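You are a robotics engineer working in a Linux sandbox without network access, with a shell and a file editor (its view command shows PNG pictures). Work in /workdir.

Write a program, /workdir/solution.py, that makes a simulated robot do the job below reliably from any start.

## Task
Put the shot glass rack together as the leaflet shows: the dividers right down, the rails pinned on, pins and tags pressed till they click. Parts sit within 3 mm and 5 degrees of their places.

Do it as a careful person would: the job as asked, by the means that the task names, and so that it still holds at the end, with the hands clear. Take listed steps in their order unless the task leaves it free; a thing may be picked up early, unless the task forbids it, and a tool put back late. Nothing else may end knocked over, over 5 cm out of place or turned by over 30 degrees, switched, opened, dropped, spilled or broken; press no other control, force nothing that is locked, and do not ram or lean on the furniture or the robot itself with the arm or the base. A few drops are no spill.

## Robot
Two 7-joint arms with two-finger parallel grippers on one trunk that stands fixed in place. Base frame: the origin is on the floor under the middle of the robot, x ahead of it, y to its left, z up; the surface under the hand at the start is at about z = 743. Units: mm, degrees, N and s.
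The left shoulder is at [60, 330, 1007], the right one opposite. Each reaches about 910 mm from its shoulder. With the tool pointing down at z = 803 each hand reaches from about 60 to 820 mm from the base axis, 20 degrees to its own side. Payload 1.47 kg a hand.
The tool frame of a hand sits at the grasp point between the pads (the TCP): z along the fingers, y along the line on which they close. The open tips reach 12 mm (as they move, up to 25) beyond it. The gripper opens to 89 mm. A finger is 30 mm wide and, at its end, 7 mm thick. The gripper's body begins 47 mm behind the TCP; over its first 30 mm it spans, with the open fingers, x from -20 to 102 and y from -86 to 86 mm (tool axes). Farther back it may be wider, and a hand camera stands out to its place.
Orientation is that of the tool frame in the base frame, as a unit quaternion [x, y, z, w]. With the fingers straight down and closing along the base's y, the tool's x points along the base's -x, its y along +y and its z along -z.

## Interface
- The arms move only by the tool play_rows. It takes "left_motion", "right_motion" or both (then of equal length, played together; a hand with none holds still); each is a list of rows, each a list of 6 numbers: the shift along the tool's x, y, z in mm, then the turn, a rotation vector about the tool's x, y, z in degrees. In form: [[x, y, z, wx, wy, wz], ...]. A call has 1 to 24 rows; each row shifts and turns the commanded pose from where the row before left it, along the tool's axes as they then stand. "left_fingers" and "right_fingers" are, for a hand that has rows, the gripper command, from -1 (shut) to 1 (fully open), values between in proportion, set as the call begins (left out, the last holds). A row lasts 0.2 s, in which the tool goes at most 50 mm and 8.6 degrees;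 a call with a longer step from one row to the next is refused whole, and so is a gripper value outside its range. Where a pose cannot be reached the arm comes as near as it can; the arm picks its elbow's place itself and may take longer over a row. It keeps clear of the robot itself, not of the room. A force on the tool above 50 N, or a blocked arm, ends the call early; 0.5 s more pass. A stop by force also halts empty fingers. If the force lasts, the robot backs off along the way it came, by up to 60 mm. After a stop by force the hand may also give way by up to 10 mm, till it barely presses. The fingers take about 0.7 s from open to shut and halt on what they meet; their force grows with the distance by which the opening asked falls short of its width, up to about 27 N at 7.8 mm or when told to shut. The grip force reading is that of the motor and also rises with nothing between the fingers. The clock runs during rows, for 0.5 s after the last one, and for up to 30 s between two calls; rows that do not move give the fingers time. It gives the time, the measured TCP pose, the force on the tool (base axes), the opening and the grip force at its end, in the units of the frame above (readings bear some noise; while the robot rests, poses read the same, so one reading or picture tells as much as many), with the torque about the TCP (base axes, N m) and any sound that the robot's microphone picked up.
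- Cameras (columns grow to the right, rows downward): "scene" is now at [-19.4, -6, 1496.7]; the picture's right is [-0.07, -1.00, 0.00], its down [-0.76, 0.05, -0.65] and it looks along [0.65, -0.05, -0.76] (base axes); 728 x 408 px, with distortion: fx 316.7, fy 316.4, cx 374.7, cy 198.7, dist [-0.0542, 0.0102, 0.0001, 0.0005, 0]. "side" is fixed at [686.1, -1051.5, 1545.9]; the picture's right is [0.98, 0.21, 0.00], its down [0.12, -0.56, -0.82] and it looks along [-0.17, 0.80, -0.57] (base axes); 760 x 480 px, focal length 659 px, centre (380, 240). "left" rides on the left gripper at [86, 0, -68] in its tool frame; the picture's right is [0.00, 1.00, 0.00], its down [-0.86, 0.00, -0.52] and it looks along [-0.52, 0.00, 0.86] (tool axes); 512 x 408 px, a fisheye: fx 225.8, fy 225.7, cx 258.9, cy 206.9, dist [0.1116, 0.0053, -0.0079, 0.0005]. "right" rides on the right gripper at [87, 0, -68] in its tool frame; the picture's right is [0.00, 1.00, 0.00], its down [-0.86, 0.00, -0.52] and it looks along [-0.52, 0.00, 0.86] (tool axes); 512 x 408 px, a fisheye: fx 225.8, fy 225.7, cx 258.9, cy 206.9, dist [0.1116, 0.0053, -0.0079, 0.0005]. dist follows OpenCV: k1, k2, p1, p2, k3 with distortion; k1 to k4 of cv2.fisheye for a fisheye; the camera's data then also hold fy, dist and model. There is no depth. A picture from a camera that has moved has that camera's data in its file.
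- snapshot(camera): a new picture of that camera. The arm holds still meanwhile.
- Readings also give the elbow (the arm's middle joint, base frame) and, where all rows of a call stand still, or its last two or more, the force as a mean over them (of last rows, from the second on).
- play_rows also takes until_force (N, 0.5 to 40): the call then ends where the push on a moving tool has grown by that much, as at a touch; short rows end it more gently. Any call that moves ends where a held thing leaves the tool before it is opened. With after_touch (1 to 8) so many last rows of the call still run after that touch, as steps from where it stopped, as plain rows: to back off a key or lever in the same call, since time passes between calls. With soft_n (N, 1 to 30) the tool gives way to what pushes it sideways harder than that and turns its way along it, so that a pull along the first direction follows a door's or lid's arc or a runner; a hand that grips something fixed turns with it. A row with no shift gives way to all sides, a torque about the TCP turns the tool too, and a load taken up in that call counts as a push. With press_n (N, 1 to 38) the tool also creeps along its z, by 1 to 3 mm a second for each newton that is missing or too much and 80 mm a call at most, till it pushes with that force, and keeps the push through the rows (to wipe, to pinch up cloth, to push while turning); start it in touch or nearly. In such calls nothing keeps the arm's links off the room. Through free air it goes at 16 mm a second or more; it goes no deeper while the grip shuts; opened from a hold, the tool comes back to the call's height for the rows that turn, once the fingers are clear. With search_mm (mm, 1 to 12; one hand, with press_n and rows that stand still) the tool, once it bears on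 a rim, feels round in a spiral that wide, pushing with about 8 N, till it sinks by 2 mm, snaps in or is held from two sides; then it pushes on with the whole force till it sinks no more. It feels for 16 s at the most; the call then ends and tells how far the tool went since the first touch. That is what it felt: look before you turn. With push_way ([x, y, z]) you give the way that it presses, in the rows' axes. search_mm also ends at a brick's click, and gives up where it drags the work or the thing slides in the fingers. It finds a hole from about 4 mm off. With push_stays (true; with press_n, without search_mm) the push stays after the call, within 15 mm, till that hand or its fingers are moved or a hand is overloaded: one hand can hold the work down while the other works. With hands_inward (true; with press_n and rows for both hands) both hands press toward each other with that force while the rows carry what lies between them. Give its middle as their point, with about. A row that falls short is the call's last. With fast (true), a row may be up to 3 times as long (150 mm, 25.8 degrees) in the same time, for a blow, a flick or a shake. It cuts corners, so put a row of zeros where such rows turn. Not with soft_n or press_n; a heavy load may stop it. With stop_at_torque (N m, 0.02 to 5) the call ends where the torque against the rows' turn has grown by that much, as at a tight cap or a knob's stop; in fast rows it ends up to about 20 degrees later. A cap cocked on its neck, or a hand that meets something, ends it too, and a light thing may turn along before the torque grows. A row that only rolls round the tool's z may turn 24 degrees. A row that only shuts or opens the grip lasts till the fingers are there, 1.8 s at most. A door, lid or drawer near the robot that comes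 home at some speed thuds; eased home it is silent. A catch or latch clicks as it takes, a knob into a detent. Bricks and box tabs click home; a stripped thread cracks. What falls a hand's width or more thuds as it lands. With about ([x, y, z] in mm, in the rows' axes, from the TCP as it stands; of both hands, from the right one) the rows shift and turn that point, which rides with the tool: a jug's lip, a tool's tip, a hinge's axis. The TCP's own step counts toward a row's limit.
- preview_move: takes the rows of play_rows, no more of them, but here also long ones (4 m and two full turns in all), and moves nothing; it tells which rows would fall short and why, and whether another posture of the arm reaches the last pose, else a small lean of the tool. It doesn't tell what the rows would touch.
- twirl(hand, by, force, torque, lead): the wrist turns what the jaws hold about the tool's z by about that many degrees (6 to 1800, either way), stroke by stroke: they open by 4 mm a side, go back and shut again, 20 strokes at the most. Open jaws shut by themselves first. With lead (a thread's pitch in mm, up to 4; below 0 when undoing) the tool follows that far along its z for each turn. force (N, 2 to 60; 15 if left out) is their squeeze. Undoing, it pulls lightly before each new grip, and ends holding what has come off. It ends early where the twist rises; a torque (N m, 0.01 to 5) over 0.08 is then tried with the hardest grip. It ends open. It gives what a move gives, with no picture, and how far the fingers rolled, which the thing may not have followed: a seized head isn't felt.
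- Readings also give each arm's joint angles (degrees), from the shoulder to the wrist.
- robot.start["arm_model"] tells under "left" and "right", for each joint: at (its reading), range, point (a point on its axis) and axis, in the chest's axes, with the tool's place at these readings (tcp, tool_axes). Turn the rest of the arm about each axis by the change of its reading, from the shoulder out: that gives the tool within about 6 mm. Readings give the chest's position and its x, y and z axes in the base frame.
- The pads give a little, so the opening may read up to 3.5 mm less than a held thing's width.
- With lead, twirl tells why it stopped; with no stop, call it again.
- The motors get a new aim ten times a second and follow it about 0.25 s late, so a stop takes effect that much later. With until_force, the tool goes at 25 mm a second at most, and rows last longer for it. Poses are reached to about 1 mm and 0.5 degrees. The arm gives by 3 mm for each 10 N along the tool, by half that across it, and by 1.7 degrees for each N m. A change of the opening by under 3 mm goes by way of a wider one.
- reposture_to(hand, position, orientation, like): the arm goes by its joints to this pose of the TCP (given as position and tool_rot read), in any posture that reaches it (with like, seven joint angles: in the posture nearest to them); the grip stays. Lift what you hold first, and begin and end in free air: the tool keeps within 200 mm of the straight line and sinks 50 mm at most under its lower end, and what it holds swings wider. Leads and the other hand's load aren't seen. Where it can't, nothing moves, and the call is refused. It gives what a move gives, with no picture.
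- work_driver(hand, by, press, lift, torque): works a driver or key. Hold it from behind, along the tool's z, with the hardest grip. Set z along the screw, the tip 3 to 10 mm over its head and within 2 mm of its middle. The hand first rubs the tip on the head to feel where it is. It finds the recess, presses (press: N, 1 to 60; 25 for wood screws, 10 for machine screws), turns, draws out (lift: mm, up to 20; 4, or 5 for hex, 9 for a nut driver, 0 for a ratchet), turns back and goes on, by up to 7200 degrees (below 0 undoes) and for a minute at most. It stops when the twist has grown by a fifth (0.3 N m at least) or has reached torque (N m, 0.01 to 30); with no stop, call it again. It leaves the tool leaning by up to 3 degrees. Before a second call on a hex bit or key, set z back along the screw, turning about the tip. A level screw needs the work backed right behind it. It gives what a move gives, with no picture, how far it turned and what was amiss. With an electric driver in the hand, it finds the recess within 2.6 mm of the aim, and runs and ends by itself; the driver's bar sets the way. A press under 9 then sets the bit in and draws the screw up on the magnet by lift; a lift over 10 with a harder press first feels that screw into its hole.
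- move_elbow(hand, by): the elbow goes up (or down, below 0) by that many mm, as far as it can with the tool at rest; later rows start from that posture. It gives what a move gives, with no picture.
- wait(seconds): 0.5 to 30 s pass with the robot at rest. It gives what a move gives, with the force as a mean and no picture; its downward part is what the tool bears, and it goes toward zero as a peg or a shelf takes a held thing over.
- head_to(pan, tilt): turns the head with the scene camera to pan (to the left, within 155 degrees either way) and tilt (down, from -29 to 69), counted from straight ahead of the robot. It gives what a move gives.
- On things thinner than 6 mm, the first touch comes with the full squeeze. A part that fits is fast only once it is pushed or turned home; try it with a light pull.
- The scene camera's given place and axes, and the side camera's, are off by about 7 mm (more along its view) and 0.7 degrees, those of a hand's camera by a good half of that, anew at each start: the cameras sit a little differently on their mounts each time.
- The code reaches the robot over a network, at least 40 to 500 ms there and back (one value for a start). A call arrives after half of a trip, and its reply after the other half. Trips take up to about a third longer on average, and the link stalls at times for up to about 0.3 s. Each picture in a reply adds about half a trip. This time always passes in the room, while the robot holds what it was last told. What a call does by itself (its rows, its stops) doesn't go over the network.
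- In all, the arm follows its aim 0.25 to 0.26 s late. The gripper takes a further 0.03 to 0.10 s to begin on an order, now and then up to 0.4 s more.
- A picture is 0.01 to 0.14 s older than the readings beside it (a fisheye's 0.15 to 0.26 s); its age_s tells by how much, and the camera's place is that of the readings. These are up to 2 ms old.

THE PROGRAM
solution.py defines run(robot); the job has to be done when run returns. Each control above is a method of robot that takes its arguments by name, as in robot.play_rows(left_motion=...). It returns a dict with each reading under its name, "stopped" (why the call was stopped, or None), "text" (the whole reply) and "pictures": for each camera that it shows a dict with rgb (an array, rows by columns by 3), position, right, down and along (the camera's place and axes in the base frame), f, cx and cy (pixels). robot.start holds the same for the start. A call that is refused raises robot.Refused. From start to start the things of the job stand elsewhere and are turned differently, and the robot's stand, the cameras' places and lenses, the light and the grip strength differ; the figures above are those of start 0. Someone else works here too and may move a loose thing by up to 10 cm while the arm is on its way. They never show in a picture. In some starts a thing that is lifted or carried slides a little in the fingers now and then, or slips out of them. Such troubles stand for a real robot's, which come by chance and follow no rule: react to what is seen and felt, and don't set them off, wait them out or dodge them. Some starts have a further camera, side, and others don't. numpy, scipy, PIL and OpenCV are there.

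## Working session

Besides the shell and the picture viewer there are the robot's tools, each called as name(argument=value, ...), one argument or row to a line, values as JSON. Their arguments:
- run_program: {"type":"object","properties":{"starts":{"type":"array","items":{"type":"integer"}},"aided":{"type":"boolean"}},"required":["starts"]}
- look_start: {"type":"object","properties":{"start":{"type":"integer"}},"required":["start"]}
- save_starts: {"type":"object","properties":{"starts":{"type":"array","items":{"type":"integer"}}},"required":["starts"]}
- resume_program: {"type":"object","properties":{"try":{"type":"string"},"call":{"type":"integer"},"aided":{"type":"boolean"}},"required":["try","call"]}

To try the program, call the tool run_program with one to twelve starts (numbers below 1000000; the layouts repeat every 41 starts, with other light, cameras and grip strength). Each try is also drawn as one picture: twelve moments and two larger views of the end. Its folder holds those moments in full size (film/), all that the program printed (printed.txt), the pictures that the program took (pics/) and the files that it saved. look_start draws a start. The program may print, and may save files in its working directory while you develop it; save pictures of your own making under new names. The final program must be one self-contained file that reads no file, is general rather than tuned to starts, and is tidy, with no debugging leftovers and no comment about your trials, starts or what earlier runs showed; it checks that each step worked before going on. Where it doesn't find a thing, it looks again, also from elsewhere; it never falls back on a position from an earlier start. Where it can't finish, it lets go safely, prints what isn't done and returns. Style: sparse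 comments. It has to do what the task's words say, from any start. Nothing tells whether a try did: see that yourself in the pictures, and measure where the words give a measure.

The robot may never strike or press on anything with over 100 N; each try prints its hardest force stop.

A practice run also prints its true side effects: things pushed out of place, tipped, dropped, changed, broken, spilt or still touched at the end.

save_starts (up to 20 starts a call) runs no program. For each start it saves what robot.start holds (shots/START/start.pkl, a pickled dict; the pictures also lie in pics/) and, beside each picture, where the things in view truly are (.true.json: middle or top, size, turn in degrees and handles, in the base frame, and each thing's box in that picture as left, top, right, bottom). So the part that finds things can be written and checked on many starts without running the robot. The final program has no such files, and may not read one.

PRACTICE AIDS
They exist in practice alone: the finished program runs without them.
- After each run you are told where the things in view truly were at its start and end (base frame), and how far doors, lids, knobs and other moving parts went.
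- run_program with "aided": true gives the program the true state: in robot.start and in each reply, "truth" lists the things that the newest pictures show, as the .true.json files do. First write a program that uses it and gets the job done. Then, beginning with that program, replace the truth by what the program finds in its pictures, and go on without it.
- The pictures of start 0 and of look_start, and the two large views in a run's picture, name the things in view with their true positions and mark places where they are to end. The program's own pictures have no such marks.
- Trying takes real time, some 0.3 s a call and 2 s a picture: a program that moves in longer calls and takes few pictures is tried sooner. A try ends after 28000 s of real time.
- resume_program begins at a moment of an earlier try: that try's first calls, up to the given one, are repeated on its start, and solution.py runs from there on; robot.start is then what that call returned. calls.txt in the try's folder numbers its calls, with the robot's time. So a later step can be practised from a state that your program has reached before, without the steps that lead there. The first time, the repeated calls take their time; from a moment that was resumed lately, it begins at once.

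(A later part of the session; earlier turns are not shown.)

```bash
cd /workdir && cat src/h_job.py
```

```text
class Job:
    def __init__(self, robot):
        self.arms = Arms(robot)
        self.bench = Bench(self.arms)
        self.holds = {}
        self.failed = []
        self.work_place = self.rack_home = self.amiss = None

    def travel(self, hand, options, gap=None, make_room=True):
        return self.arms.travel(hand, options, self.bench.obstacles(), gap, make_room)

    def meeting_places(self, hand, load, gap, room):
        for z in (865, 910):
            yield from meetings(hand, load, gap, room, vec(self.bench.mat.pose.p[0] - 90, 0, z), self.bench.obstacles())

    def choose(self, things, hands, further):
        """The best grasp of any of the things; further tells what a grasp will cost later on."""
        holds = [hold for thing in things for hold in holds_on(thing, hands, self.bench.footing)]
        for hold in holds:
            hold.cost += 10 * max(0, SURE - hold.thing.quality) + np.linalg.norm(hold.pose.p - shoulder(hold.hand)) / 200
            hold.cost += sum(hold.likeness(other) for other in self.failed)
        standing = {thing: self.bench.standing(thing) for thing in things}
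        best, least = None, np.inf
        for hold in sorted(holds, key=lambda hold: hold.cost):
            for addition in (lambda: open_for(hold, standing[hold.thing]), lambda: further(hold)):
                if hold.cost < least:
                    hold.cost += addition()
            if hold.cost < least:
                best, least = hold, hold.cost
        return best

    def pick(self, hold, sure):
        """Takes the thing up; gives False if it seems to have moved, unless its place is sure."""
        arms, bench, hand, thing = self.arms, self.bench, hold.hand, hold.thing
        self.failed.append(hold)
        self.travel(hand, [[hold.pose @ Pose(-BACK * Z), hold.pose]], hold.gap)
        before = thing.pose
        if not bench.recheck(thing, arms.look(hand)) and not sure:
            self.failed.pop()
            return False
        spin = turn(Z, turn_vector(thing.pose.R @ before.R.T)[2])
        goal = Pose(at_height(thing.pose.p, before.p[2]) + spin @ (hold.pose.p - before.p), spin @ hold.pose.R)
        arms.settle(hand, goal @ Pose((hold.aside, 0, -26)))
        deeper = 3.5 + tip_reach(hold.width) - tip_reach(hold.gap) if hold.touches else 0
        if arms.feel(hand, goal @ Pose((hold.aside, 0, -1 if hold.aside else -5)), 4, 2.5):
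            if hold.aside:
                arms.feel(hand, goal @ Pose(-Z), 3, 0.7)
            arms.feel(hand, goal @ Pose(deeper * Z), 4, 1.2)
        if arms.pose(hand).local(goal.p)[2] < 3.5 + deeper:
            arms.clasp(hand, hold.width)
        grasped = arms.pose(hand)
        if not arms.lifts(hand, hold.width):
            arms.grip(hand, hold.gap)
            arms.withdraw(hand)
            bench.seek(thing.shape, thing.pose.p)
            raise Setback(f"the grasp missed the {thing.shape.name}")
        self.failed.pop()
        bench.things = [other for other in bench.things if other is not thing]
        short = grasped.local(goal.p) * vec(1, 0, 1)
        arms.held[hand], self.holds[hand] = hold.load.moved(Pose(short)), hold
        arms.move(hand, grasped.shifted(32 * Z), 8)
        if thing is not bench.rack:
            arms.withdraw(hand, 35)
        return True

    def shove(self, thing, hands):
        """Pushes a part out of a tight spot; tells whether there was a way to."""
        arms, bench = self.arms, self.bench
        plans = list(shoves(thing, hands, bench.standing(thing), bench.footing)) if thing.shape in (RAIL, PIN, TAG) else []
        for _, hand, first, last in sorted(plans, key=lambda plan: plan[0])[:3]:
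            with contextlib.suppress(NoWay):
                self.travel(hand, [[first.shifted(BACK * Z), first, last]], 0)
                arms.grip(hand, 0)
                arms.settle(hand, first.shifted(28 * Z))
                if arms.feel(hand, first, 4, 2.5):
                    arms.feel(hand, last, 10, 2.5)
                arms.withdraw(hand)
                return True
        return False

    def fetch(self, shape, hands, further, things=None):
        """Picks up one of these things, or else any of this shape; gives the hand that has it."""
        doubted = []
        for _ in range(5):
            if not self.bench.loose(shape):
                self.bench.hunt(shape)
            choice = [thing for thing in things or () if thing in self.bench.things] or self.bench.loose(shape)
            hold = self.choose(choice, hands, further)
            thing = hold.thing if hold else min(choice, key=lambda thing: thing.quality)
            sure = any(np.linalg.norm(thing.pose.p - place) < 3 for place in doubted)
            doubted.append(thing.pose.p)
            hemmed_in = not hold or hold.cost > HOPELESS
            if not (hemmed_in and (not sure or self.shove(thing, hands))) and hold and self.pick(hold, sure):
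                return hold.hand
            self.bench.seek(shape, thing.pose.p)
        raise Setback(f"the {shape.name} cannot be grasped where it was seen")

    def put_down(self, hand, tools):
        """Lowers the load till it rests, at the first of these tool poses that is in reach."""
        arms = self.arms
        tool = tools[self.travel(hand, [[tool.shifted(35 * Z), tool] for tool in tools])]
        if arms.feel(hand, tool.shifted(8 * Z), 4, 4):
            arms.feel(hand, tool.shifted(-14 * Z), 4, 1.5)
        thing = arms.held[hand].moved(arms.pose(hand))
        arms.let_go(hand)
        arms.withdraw(hand, 70)
        return thing

    def lay_aside(self, hand):
        bench, load, options = self.bench, self.arms.held[hand], []
        boxes = bench.standing() + (Thing(RACK, self.work_place).boxes() if self.work_place else [])
        points = np.r_[skin_of(load.boxes(), 15), skin_of(finger_boxes(40), 25)]
        for x, y, yaw in itertools.product(range(-270, 60, 30), range(-330, 331, 30), (0, 90)):
            R = turn(Z, yaw * SIDE[hand]) @ self.holds[hand].pose.R
            tool = Pose(bench.mat.pose((x, y, 0)) - R @ load.pose.p, R)
            corners = tool(load.pose(load.shape.corners))
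            tool = tool.shifted((bench.ground(corners) - corners[:, 2]).max() * Z)
            on_edge = abs(x + MAT_X) < np.ptp(corners[:, 0]) / 2 + 30
            cost = strain(hand, tool) + np.hypot(x + 70, y - 40 * SIDE[hand]) / 100 + 3 * on_edge
            if np.isfinite(cost) and corners[:, 0].min() > 300:
                options.append((cost + (50 - min(clearance(tool(points), boxes), 50)) / 3, tool))
        thing = self.put_down(hand, [tool for _, tool in sorted(options, key=lambda option: option[0])[:4]])
        bench.seek(thing.shape, thing.pose.p)

    def move_rack(self, place):
        arms, rack = self.arms, self.bench.rack

        def set_down(load):
            turned = 180 * (place.R[:, 0] @ rack.pose.R[:, 0] < 0)
            return place @ Pose(R=turn(Z, turned)) @ load.pose.inverse()

        def further(hold):
            return strain(hold.hand, set_down(hold.load)) + 5 * (hold.pose.R[2, 2] > -0.99)

        hand = arms.holder(RACK) or self.fetch(RACK, [hand for hand in HANDS if not arms.held[hand]], further)
        pose = self.put_down(hand, [set_down(arms.held[hand])]).pose
        rack.pose = flat(at_height(pose.p, place.p[2]), pose.yaw)

    def carry_rack(self):
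        """Stands the rack in front of the mat, its long walls across."""
        arms, bench, rack = self.arms, self.bench, self.bench.rack
        if bench.rack_is_propped():
            print("Something lies under the rack.")
            self.move_rack(self.rack_home)
            bench.survey_parts()

        def in_the_way(place):
            room = [Box(place, (RACK_L + 35, RACK_W + 15, 200))]
            return [thing for thing in bench.things if clearance(skin_of(thing.boxes(), 10), room) < 0]

        places = [flat((bench.mat.pose.p[0] - MAT_X - RACK_W - 12, y, BENCH_Z), 90) for y in (0, 25, -25, 50, -50)]
        self.work_place = min(places, key=lambda place: len(in_the_way(place)))
        for thing in in_the_way(self.work_place):
            self.lay_aside(self.fetch(thing.shape, HANDS, lambda hold: MOVE - hold.use, [thing]))
        for thing in bench.loose(LONG):
            leans_on_rack = clearance(skin_of(thing.boxes(), 10), rack.boxes()) < 6
            if leans_on_rack and not arms.loads() and len(self.failed) < 3:
                arms.park(self.fetch(LONG, ["left"], lambda hold: 0, [thing]), bench.obstacles())
        self.move_rack(self.work_place)
        bench.check_rack()

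    def rack_is_ready(self):
        bench = self.bench
        return self.work_place and np.linalg.norm(bench.rack.pose.p - self.work_place.p) < 30 and not bench.rack_is_propped()

    def measure_load(self, hand, views):
        arms, load = self.arms, self.arms.held[hand]
        tool = arms.pose(hand)
        spread = {PIN: (2, 0.6, 1.5, 5, 5, 1), TAG: (2, 0.6, 1.5, 1, 3, 1)}.get(load.shape, (6, 0.8, 2, 1.5, 2, 0.8))
        hiding = self.bench.standing() + [JAW_SHADOW.moved(tool)] * (7 < arms.gap(hand) < 12)
        slid = [tool.shifted(by * (tool @ load.pose).R[:, 0]) for by in (0, -8, 8)[:1 if load.shape in (PIN, TAG) else 3]]
        start = max(slid, key=lambda pose: fit(views, load.moved(pose), hiding, spread).quality - 0.02 * (pose is not slid[0]))
        found = refit(views, load.moved(start), hiding, spread, start @ Pose(18 * Z), SURE)
        if found.quality < (0.3 if load.shape is LONG else 0.5):
            raise Setback(f"the {load.shape.name} in the {hand} hand is not clear")
        arms.held[hand] = found.moved(tool.inverse())

    def pass_on(self, giver):
        arms, taker = self.arms, OTHER[giver]
        plans = list(itertools.islice(self.meeting_places(giver, arms.held[giver], arms.gap(giver), -1), 40))
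        for _, pose, width, grasp in plans[::4] + plans[:1]:
            with contextlib.suppress(NoWay):
                self.travel(giver, [[pose]])
                self.travel(taker, [[pose @ grasp @ Pose(-BACK * Z), pose @ grasp]], width + 14, make_room=False)
                break
        else:
            raise Setback("the hands find no place to meet")
        grasp = arms.held[giver].pose.inverse() @ grasp
        self.measure_load(giver, [arms.look(hand) for hand in HANDS])
        goal = arms.pose(giver) @ arms.held[giver].pose @ grasp
        arms.settle(taker, goal @ Pose(-22 * Z))
        if arms.feel(taker, goal, 4, 2.5):
            arms.settle(taker, goal)
            arms.grip(taker, 0)
        if not arms.has(taker, width):
            arms.grip(taker, width + 14)
            arms.withdraw(taker)
            raise Setback("the hand-over missed")
        arms.held[taker] = Thing(arms.held[giver].shape, grasp.inverse())
        self.holds[taker] = Hold(taker, None, arms.held[taker], FIT, width, Pose(R=down(60 * SIDE[taker])), 0)
        arms.let_go(giver)
        arms.withdraw(giver, 80)
        self.measure_load(taker, [arms.look(hand) for hand in HANDS])
        return taker

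    def watch(self, hand, points):
        """Brings the other hand's camera to bear on the points; gives both cameras' views."""
        arms, other = self.arms, OTHER[hand]
        hiding = self.bench.standing() + [box.moved(arms.pose(hand)) for box in finger_boxes(arms.gap(hand)) + HAND_BODY]
        points_of_hand = skin_of(arms.body(other, 89), 25)
        poses = (pose for pose in vantages(other, arms.pose(other), points, hiding, arms.pose(hand))
                 if clearance(pose(points_of_hand), hiding + boxes_of(arms.loads())) > 30)
        poses = list(itertools.islice(poses, 14))
        if not (poses and arms.near(other, poses[0], 1, 1) and arms.gap(other) > 80):
            with contextlib.suppress(NoWay):
                self.travel(other, [[pose] for pose in poses], 89, make_room=False)
        return [arms.look(hand), arms.look(other)]

    def skirt_rack(self, hand, goal):
        """Takes a small part round the rack's corner rather than over its cells, where no finger could fetch it."""
        rack, start = self.bench.rack.pose, self.arms.pose(hand)
        if (np.abs(rack.local(np.linspace(start.p, goal.p, 20)))[:, :2] < (POST_X - 10, POST_Y)).all(1).any():
            end, side = np.sign(rack.local(goal.p)[0]), np.sign(rack.R[0, 1])
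            with contextlib.suppress(NoWay):
                self.travel(hand, [[Pose(at_height(rack((end * (RACK_L + 45), side * (RACK_W + 45), 0)), goal.p[2]), goal.R)]])

    def insert(self, hand, slot):
        arms, bench = self.arms, self.bench

        def seat(same):
            return bench.placed(slot).pose @ same @ arms.held[hand].pose.inverse()

        ways = [same for _, same in seats(hand, arms.held[hand], bench.placed(slot).pose, arms.gap(hand) + 14, bench.standing())]
        if slot.latches and ways:
            self.skirt_rack(hand, seat(ways[0]).shifted((slot.depth + 30) * Z))
        same = ways[self.travel(hand, [[seat(same).shifted((slot.depth + 24) * Z), seat(same)] for same in ways[:4]])]
        for _ in range(2):
            expected = seat(same)
            part = arms.held[hand].moved(arms.pose(hand))
            views = self.watch(hand, np.r_[part.pose(slot.shape.clues[0][1][::5]), bench.placed(slot).pose([(0, 0, 30)])])
            bench.locate_rack(views)
            self.measure_load(hand, views)
            if divider_reversed(views, arms.held[hand].moved(arms.pose(hand)), bench.standing()):
                arms.held[hand], self.holds[hand].use = arms.held[hand].upended(), PASS
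                raise Setback(f"the {slot.shape.name} is upside down")
            if np.linalg.norm(expected.offset_to(seat(same))) < 6:
                break
            arms.settle(hand, seat(same).shifted((slot.depth + 16) * Z), 2.5)
        latched = arms.latched
        self.push_in(hand, slot, seat(same), self.rail_offset(slot, views) if slot.shape is PIN else np.zeros(3))
        arms.let_go(hand)
        arms.withdraw(hand)
        if slot.latches and arms.latched <= latched:
            self.press(hand, slot)
        self.confirm(slot, [arms.look(hand), arms.look(OTHER[hand])], arms.latched > latched)

    def push_in(self, hand, slot, goal, aside):
        """Lowers the load to the tool pose goal, entering aside of it; lifts it out again if it sticks."""
        arms, latched = self.arms, self.arms.latched

        def to_go():
            return arms.pose(hand).p[2] - goal.p[2]

        arms.settle(hand, goal.shifted(aside + (slot.depth + 4) * Z), 0.8)
        if slot.depth:
            arms.feel(hand, goal.shifted(aside + (slot.depth - 9) * Z), 6, 1.5)
            if abs(to_go() - slot.depth) < 3 and slot.shape is not PIN:
                arms.grope(hand, 9)
        if 9 < to_go() < slot.depth - 3:
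            if np.linalg.norm(aside) > 0.8:
                arms.move(hand, goal.shifted(to_go() * Z), 1)
            arms.feel(hand, goal.shifted(6 * Z), 8, 3 if slot.depth > 30 else 1.5)
        if to_go() < slot.stroke:
            arms.feel(hand, goal.shifted(-(3 + 0.3 * slot.force) * Z), slot.force, 1)
        # A part that has begun to latch would lift the rack; it is left in and pressed home.
        if arms.latched <= latched and to_go() > (slot.stroke - 1 if slot.latches else 3.5):
            arms.move(hand, arms.pose(hand).shifted((slot.depth + 20 - to_go()) * Z), 6)
            raise Setback(f"the {slot.shape.name} did not go in")

    def rail_offset(self, slot, views):
        """How far the rail's hole lies beside the post's."""
        rail, *pins = (other for other in self.bench.slots if other.pose.p[1] == slot.pose.p[1])
        found, _ = self.bench.misplacement(rail, views)
        offset = at_height(found.pose((slot.pose.p[0], 0, 0)) - self.bench.placed(slot).pose.p, 0)
        far = np.linalg.norm(offset) > 15
        if (far or found.quality < FAINT) and not any(pin.done for pin in pins):
            rail.done = False
            self.arms.dropped.append(found)
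        if far or found.quality < 0.5:
            raise Setback("the rail is not in its place")
        return offset

    def press(self, hand, slot):
        """Presses a part home with shut fingers."""
        arms, slot.pressed = self.arms, True
        top = self.bench.placed(slot).pose(slot.shape.corners[:, 2].max() * Z)
        yaw = lean_and_yaw(arms.pose(hand).R)[1]
        tools = [Pose(top + tip_reach(0) * Z, down(yaw + by)) for by in (0, 60, -60, 120, -120)]
        tool = tools[self.travel(hand, [[tool.shifted(35 * Z), tool] for tool in tools], 0)]
        arms.grip(hand, 0)
        arms.settle(hand, tool.shifted(18 * Z))
        arms.feel(hand, tool.shifted(-(2 + 0.5 * slot.force) * Z), 1.6 * slot.force, 1)
        arms.withdraw(hand)

    def confirm(self, slot, views, clicked):
        bench = self.bench
        slot.done = True
        with contextlib.suppress(RackMoved):
            bench.locate_rack(views)
        found, sits = bench.misplacement(slot, views)
        slot.done = clicked if slot.latches else sits
        if not slot.done:
            (bench.things if found.quality > CLEAR else self.arms.dropped).append(found)
            raise Setback(f"the {slot.shape.name} does not sit right")

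    def hand_for(self, slot):
        return "left" if self.bench.placed(slot).pose.p[1] > 0 else "right"

    def press_lodged(self, slot, thing):
        arms, bench = self.arms, self.bench
        bench.things = [other for other in bench.things if other is not thing]
        self.press(self.hand_for(slot), slot)
        clicked = arms.latched > sum(other.latches and other.done for other in bench.slots)
        self.confirm(slot, bench.look_round(bench.placed(slot).pose.p), clicked)

    def look_over(self):
        """Presses down what was amiss at the last look, and checks the whole rack."""
        bench = self.bench
        for slot in self.amiss or ():
            self.press(self.hand_for(slot), slot)
        views = bench.look_round(bench.rack.pose.p, 250)
        bench.locate_rack(views)
        undone = self.arms.latched < sum(slot.latches for slot in bench.slots)
        # The short dividers hide the long ones, and can only be down if those are.
        self.amiss = [slot for slot in bench.slots if slot.shape is not LONG
                      and ((undone and slot.latches) or not bench.misplacement(slot, views)[1])]

    def cost_to_fit(self, hold, slot):
        """What is still to do after this grasp; one that leads nowhere serves to move the part."""
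        bench, ways = self.bench, []
        if hold.use == FIT:
            ways = seats(hold.hand, hold.load, bench.placed(slot).pose, hold.width + 14, bench.standing(hold.thing))
        if hold.use == PASS:
            ways = list(itertools.islice(self.meeting_places(hold.hand, hold.load, hold.width, 1), 1))
        if ways:
            return ways[0][0] / 2
        cost, hold.use = MOVE - hold.use, MOVE
        return cost

    def fill(self):
        """Goes one step toward filling the first empty slot."""
        arms, slot = self.arms, next(slot for slot in self.bench.slots if not slot.done)
        for hand in HANDS:
            if arms.held[hand] and arms.held[hand].shape is not slot.shape:
                self.lay_aside(hand)
        hand, lodged = arms.holder(slot.shape), self.bench.lodged(slot)
        if lodged and slot.latches and not (hand or slot.pressed):
            self.press_lodged(slot, lodged)
            return
        strays = [thing for thing in self.bench.loose(slot.shape) if np.linalg.norm(thing.pose.p - self.bench.rack.pose.p) < 165]
        hand = hand or self.fetch(slot.shape, HANDS, lambda hold: self.cost_to_fit(hold, slot), strays)
        if self.holds[hand].use == MOVE:
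            self.lay_aside(hand)
            return
        if self.holds[hand].use == PASS:
            hand = self.pass_on(hand)
        self.insert(hand, slot)

    def attempt(self, step, done, tries):
        """Repeats a step till done() holds; a load that fails twice running is laid down and taken anew."""
        arms, failures = self.arms, 0
        for _ in range(tries):
            if done():
                return
            try:
                if failures >= 2:
                    failures = 0
                    for hand in HANDS:
                        if arms.held[hand] and arms.held[hand].shape is not RACK:
                            self.lay_aside(hand)
                try:
                    self.bench.seek_dropped()
                    step()
                except RackMoved:
                    self.bench.seek_rack(self.bench.rack.pose.p)
            except (Setback, arms.robot.Refused) as trouble:
                print(f"Trying again: {trouble}.")
                failures = failures + 1 if arms.loads() else 0
        if not done():
            raise Unfinished("a step keeps failing")

    def work(self):
        bench = self.bench
        self.attempt(bench.survey_rack, lambda: bench.mat is not None, 4)
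        bench.survey_parts()
        self.rack_home = bench.rack.pose
        self.attempt(self.carry_rack, self.rack_is_ready, 9)
        for count in range(1, len(bench.slots) + 1):
            self.attempt(self.fill, lambda: all(slot.done for slot in bench.slots[:count]), 12)
        self.attempt(self.look_over, lambda: self.amiss == [], 5)

    def finish(self):
        for hand in HANDS:
            with contextlib.suppress(Setback, self.arms.robot.Refused):
                if self.arms.held[hand]:
                    self.lay_aside(hand)
            with contextlib.suppress(Setback, self.arms.robot.Refused):
                self.arms.park(hand, self.bench.obstacles())


def run(robot):
    job = Job(robot)
    try:
        job.work()
        print("The rack is together.")
    except Unfinished as trouble:
        left = collections.Counter(slot.shape.name for slot in job.amiss or job.bench.slots if job.amiss or not slot.done)
        names = ", ".join(f"{count} x {name}" for name, count in left.items())
        print(f"Not finished: {trouble}. Not done: {names or 'the last check'}.")
    job.finish()
```

```bash
cd /workdir && ls; ls runs | tail -30; ls runs/*019* | head -30
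```

```text
__pycache__
pics
runs
shots
solution.py
src
start0
tools
view
017_start54
018_start33
018_start39
018_start55
018_start56
018_start57
018_start58
018_start59
018_start60
018_start61
018_start62
018_start63
018_start64
019_start100
019_start101
019_start102
019_start103
019_start104
019_start105
019_start106
019_start107
019_start108
019_start109
019_start110
019_start111
020_start110
021_start110
022_start111
023_start111
024_start111
runs/019_start100:
calls.txt
film
film.png
pics
printed.txt
solution.py

runs/019_start101:
calls.txt
film
film.png
pics
printed.txt
solution.py

runs/019_start102:
calls.txt
film
film.png
pics
printed.txt
solution.py

runs/019_start103:
calls.txt
film
film.png
pics
printed.txt
```

```bash
cd /workdir && cat runs/019_start110/printed.txt | head -40; wc -l runs/019_start110/calls.txt; head -5 runs/019_start110/calls.txt; grep -n "reposture\|move_elbow" runs/019_start110/calls.txt | head -40; for r in runs/020_start110 runs/021_start110 runs/022_start111 runs/023_start111 runs/024_start111; do echo $r; cat $r/printed.txt | cut -c1-260 | head -14; done
```

```text
Trying again: the long divider slipped from the left hand.
Trying again: the pin slipped from the right hand.
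Trying again: the left hand finds no way to where it is needed.
Trying again: the left hand finds no way to where it is needed.
Trying again: the left hand finds no way to where it is needed.
Trying again: the left hand finds no way to where it is needed.
Trying again: the left hand finds no way to where it is needed.
Trying again: the left hand finds no way to where it is needed.
Trying again: the left hand finds no way to where it is needed.
Trying again: the left hand finds no way to where it is needed.
Trying again: the left hand finds no way to where it is needed.
Trying again: the left hand finds no way to where it is needed.
Trying again: the left hand finds no way to where it is needed.
Trying again: the left hand finds no way to where it is needed.
Not finished: a step keeps failing. Not done: 2 x pin, 2 x tag.
1067 runs/019_start110/calls.txt
1 0.2 s preview_move
2 2.1 s play_rows
3 2.2 s snapshot
4 2.5 s preview_move
5 4.2 s play_rows
29:29 43.4 s move_elbow
98:98 194.6 s move_elbow
160:160 307.2 s move_elbow
306:306 557.1 s move_elbow
367:367 666.8 s move_elbow
392:392 716.9 s move_elbow
456:456 825.7 s move_elbow
runs/020_start110
left [465.  300.2 999.6] (array([-6. , -4.2,  0. ]), np.float64(95.03553403543688)) [173.8, -12.3, -172.4, 95.8, -175.4, -67.8, 94.8] [175.4, 333.8, 1282.3] 0.0
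right [ 471.5 -428.   937.9] (array([  6. , -13.5,   0. ]), np.float64(-54.887345296136665)) [41.5, 47.2, -92.6, 113.5, -115.9, -77.0, -16.5] [255.0, -227.9, 1206.8] 21.8
0 left hand would fall short: row 2, 3, 4 (row 2: joint 3, 5 at its end (1 is at the shoulder); short by 23.0 mm and 5.0 degrees; another posture of the arm reaches the last pose)
1 left hand would fall short: row 6, 7, 8, 9, 10, 11, 12, 13, 14, 15, 16, 17, 18, 19, 20 (row 6: joint 3, 5, 7 at its end (1 is at the shoulder); short by 4.0 mm and 14.0 degrees; another posture of the arm reaches the last pose)
-1 left hand would fall short: row 9, 10, 11, 12, 13, 14, 15, 16, 17, 18, 19, 20, 21, 22, 23 (row 9: joint 3, 5 at its end (1 is at the shoulder); short by 5.0 mm and 14.0 degrees; another posture of the arm reaches the last pose)
left [399.6 430.4 979.9] (array([-0.1, -0.1,  0. ]), np.float64(70.30307928837715)) [40.4, -36.2, -47.6, 135.9, -27.1, 72.3, -102.0] [-24.9, 451.7, 1266.1] 0.0
right [ 471.5 -428.1  937.9] (array([  6. , -13.5,   0. ]), np.float64(-54.887345296136665)) [41.5, 47.2, -92.6, 113.5, -115.9, -77.0, -16.5] [255.0, -227.9, 1206.8] 21.8
runs/021_start110
left [465.  300.2 998.6] (array([-6. , -4.2,  0. ]), np.float64(95.03553403543688)) [173.8, -12.3, -172.3, 96.0, -175.4, -67.6, 94.8] [176.4, 333.8, 1282.3] 0.0
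right [ 471.5 -428.1  937.9] (array([  6. , -13.5,   0. ]), np.float64(-54.887345296136665)) [41.5, 47.2, -92.6, 113.5, -115.9, -77.0, -16.5] [255.0, -227.9, 1206.8] 21.8
left [399.3 430.  980. ] (array([ 0.2, -0.1,  0. ]), np.float64(69.89019752314374)) [40.2, -36.1, -47.2, 136.0, -27.2, 72.3, -102.1] [-24.9, 450.7, 1267.1] 0.0
right [ 471.5 -428.   937.9] (array([  6. , -13.5,   0. ]), np.float64(-54.887345296136665)) [41.5, 47.2, -92.6, 113.5, -115.9, -77.0, -16.5] [255.0, -227.9, 1206.8] 21.8
runs/022_start111
gap 17.9
wind 0 refused it found no way there; nothing moved
wind 1 refused it found no way there; nothing moved
wind 2 refused it found no way there; nothing moved
wind 3 refused it found no way there; nothing moved
wind 4 refused it found no way there; nothing moved
wind 5 refused it found no way there; nothing moved
runs/023_start111
[  60.   32.  -70.   92.   30.   78. -103.]
empty from over pin ok [ 465. -300.  998.] [ 170.  -12. -168.   96. -176.  -67.   96.] 89.0 None
[ 482. -297.  986.] [ 172.  -17. -169.   92. -176.  -67.   95.]
runs/024_start111
[  61.   32.  -70.   92.   30.   78. -103.]
wind ok [ 609. -264.  916.] [127. -54. -96.  98. -54.  80. -50.] 89.0 None
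wind ok [ 609. -265.  917.] [ 131.  -40. -109.  100.  -40.   71.  -27.] 89.0 None
wind ok [ 608. -265.  917.] [ 128.  -49. -100.   99.  -50.   77.  -82.] 89.0 None
wind ok [ 609. -265.  917.] [ 133.  -37. -112.  100.  -37.   69.    1.] 89.0 None
wind ok [ 610. -265.  917.] [  17.   67.  -54.   32. -133.  -93.   23.] 89.0 None
gap 17.7 [ 465. -300. 1000.] [  50.   22.  -66.   97. -152.  -72.   73.]
  like refused it found no way there; nothing moved
  here refused it found no way there; nothing moved
  high refused it found no way there; nothing moved
  shoulder refused it found no way there; nothing moved
  wrist refused it found no way there; nothing moved
  any ok [ 400. -430.  980.] [  40.   14.  -66.  107. -167.  -68.   40.] 17.7 None
  like refused it found no way there; nothing moved
```

```bash
cd /workdir && for r in runs/019_start1*; do echo $r $(wc -l < $r/calls.txt) repost=$(grep -c reposture $r/calls.txt) elbow=$(grep -c move_elbow $r/calls.txt); tail -1 $r/calls.txt | cut -c1-150; done; cat tools/build.sh tools/hooks.py
```

```text
runs/019_start100 666 repost=0 elbow=10
666 1211.6 s play_rows
runs/019_start101 654 repost=0 elbow=11
654 1145.2 s play_rows
runs/019_start102 862 repost=0 elbow=16
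862 1532.4 s play_rows
runs/019_start103 662 repost=0 elbow=15
662 1260.8 s play_rows
runs/019_start104 678 repost=0 elbow=6
678 1221.0 s play_rows
runs/019_start105 609 repost=0 elbow=7
609 1361.9 s play_rows
runs/019_start106 614 repost=0 elbow=5
614 1087.3 s play_rows
runs/019_start107 614 repost=0 elbow=19
614 1351.1 s play_rows
runs/019_start108 613 repost=0 elbow=10
613 1046.5 s play_rows
runs/019_start109 718 repost=0 elbow=6
718 1338.1 s play_rows
runs/019_start110 1067 repost=0 elbow=7
1067 1026.4 s play_rows
runs/019_start111 568 repost=0 elbow=5
568 1004.9 s play_rows
#!/bin/bash
cd /workdir; cat src/*.py "$@" tools/hooks.py tools/debug.py > solution.py; python3 -m py_compile solution.py

# ---- development hooks ----
def _P(P): return (P.p, P.R)
def _true(th):
    T = globals().get('_truth') or []
    n = {'rack': 'shot glass rack', 'rail': 'top rail', 'pin': 'push pin', 'tag': 'rack tag'}.get(th.shape.name, th.shape.name)
    c = [t for t in T if t['name'] == n]
    if not c: return ''
    p = th.pose.p + (30 * Z if n == 'shot glass rack' else 0)
    t = min(c, key=lambda t: np.linalg.norm(p - t['centre']))
    return '| err %s y%d t%d' % (np.round(p - t['centre']), t['yaw'], t['tilt'])
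def _th(t): return '%s q%.2f %s %s' % (t.shape.name, t.quality, fmt(t.pose), _true(t))
def _install():
    import inspect
    G = globals(); out = open('fits.pkl', 'wb')
    def after(cls, name, f):
        old = getattr(cls, name)
        def new(self, *a, **k):
            r = old(self, *a, **k); f(self, r, *a, **k); return r
        setattr(cls, name, new)
    def before(cls, name, f):
        old = getattr(cls, name)
        def new(self, *a, **k):
            f(self, *a, **k); return old(self, *a, **k)
        setattr(cls, name, new)
    def look(self, hand):
        r = self.robot.snapshot(camera=hand); v = self.view_of(hand, r['pictures'][hand]); v.n = LOG.n; v.hand = hand
        G['_truth'] = (r.get('truth') or []); return v
    Arms.look = look
    def pack(views): return [(v.n, v.hand, _P(v.camera.mount), v.camera.cast, [(_P(b.pose), b.half) for b in v.grippers]) for v in views]
    old_refit, old_search, old_cal = refit, search, calibrate
    def _refit(views, thing, boxes, spread, axes, *more):
        t = _time.process_time(); r = old_refit(views, thing, boxes, spread, axes, *more)
        _pickle.dump(dict(kind='refit', n=LOG.n, views=pack(views), shape=thing.shape.name, marks=thing.shape.marks, sboxes=[(_P(b.pose), b.half) for b in thing.shape.boxes], clues=thing.shape.clues if thing.shape.name == 'rack' else None, pose=_P(thing.pose), boxes=[(_P(b.pose), b.half) for b in boxes], spread=spread, axes=axes.R, pivot=axes.p, result=[(_P(r.pose), r.quality)]), out); out.flush()
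        d = axes.offset_to(r.pose @ thing.pose.inverse() @ axes)
        DBG('   ', inspect.stack()[1].function, _th(r), 'moved', d, '%.0fs' % (_time.process_time() - t)); return r
    def _search(views, shape, centre, half, boxes=(), floors=(MAT_Z,), count=1, known=()):
        t = _time.process_time(); r = old_search(views, shape, centre, half, boxes, floors, count, known)
        _pickle.dump(dict(kind='search', marks=shape.marks, sboxes=[(_P(b.pose), b.half) for b in shape.boxes], clues=shape.clues if shape.name == 'rack' else None, yaws=shape.yaws, n=LOG.n, views=pack(views), shape=shape.name, centre=centre, half=half, boxes=[(_P(b.pose), b.half) for b in boxes], floors=floors, count=count, known=[_P(k.pose) for k in known], result=[(_P(x.pose), x.quality) for x in r]), out); out.flush()
        DBG('  search', shape.name, count, '%.0fs' % (_time.process_time() - t))
        for x in r: DBG('     ', _th(x))
        return r
    def _cal(views, rack):
        r = old_cal(views, rack); DBG('calibrated', fmt(r), [Pose().offset_to(c.mount) for c in {v.camera: 0 for v in views}]); return r
    G.update(refit=_refit, search=_search, calibrate=_cal, print=lambda *a, **k: (DBG('PRINT', *a), _print(*a, **k)))
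    after(Job, 'shove', lambda s, r, t, h: DBG(' shoved', r))
    after(Job, 'choose', lambda s, h, *a: DBG(' choose NONE') if not h else DBG(' choose', h.thing.shape.name, h.thing.pose.p, h.hand, {FIT: 'FIT', PASS: 'PASS', MOVE: 'MOVE'}[h.use], 'w', h.width, 'gap', h.gap, 'aside', h.aside, 'lean %.0f yaw %.0f cost %.1f' % (angle(h.pose.R[:, 2], -Z), lean_and_yaw(h.pose.R)[1], h.cost)))
    before(Job, 'fill', lambda s: DBG('FILL', *next((i, x.shape.name) for i, x in enumerate(s.bench.slots) if not x.done)))
    before(Job, 'look_over', lambda s: DBG('LOOK OVER', s.amiss))
    before(Arms, 'grope', lambda s, h, f: DBG(' grope'))
    before(Job, 'pass_on', lambda s, h: DBG(' pass_on', h))
    before(Job, 'lay_aside', lambda s, h: DBG(' lay_aside', h))
    before(Job, 'press', lambda s, h, slot: DBG(' press', h))
    after(Job, "pick", lambda s, r, h, sure: DBG(' picked', r, 'gap', s.arms.gap(h.hand)))
    after(Job, 'watch', lambda s, r, h, p: DBG('  watch', {k: (s.arms.pose(k).p.round(), round(lean_and_yaw(s.arms.pose(k).R)[1])) for k in HANDS}))
    before(Arms, 'park', lambda s, h, o: DBG('  park', h))
    def felt(s, r, h, goal, force, step): DBG('    feel', h, r, 'rest', goal.p - s.pose(h).p, 'F', s.force(h) if hasattr(s, 'force') else s.reading[h + '_ft_force'])
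    after(Arms, 'feel', felt)
_hooks = [_install]
```

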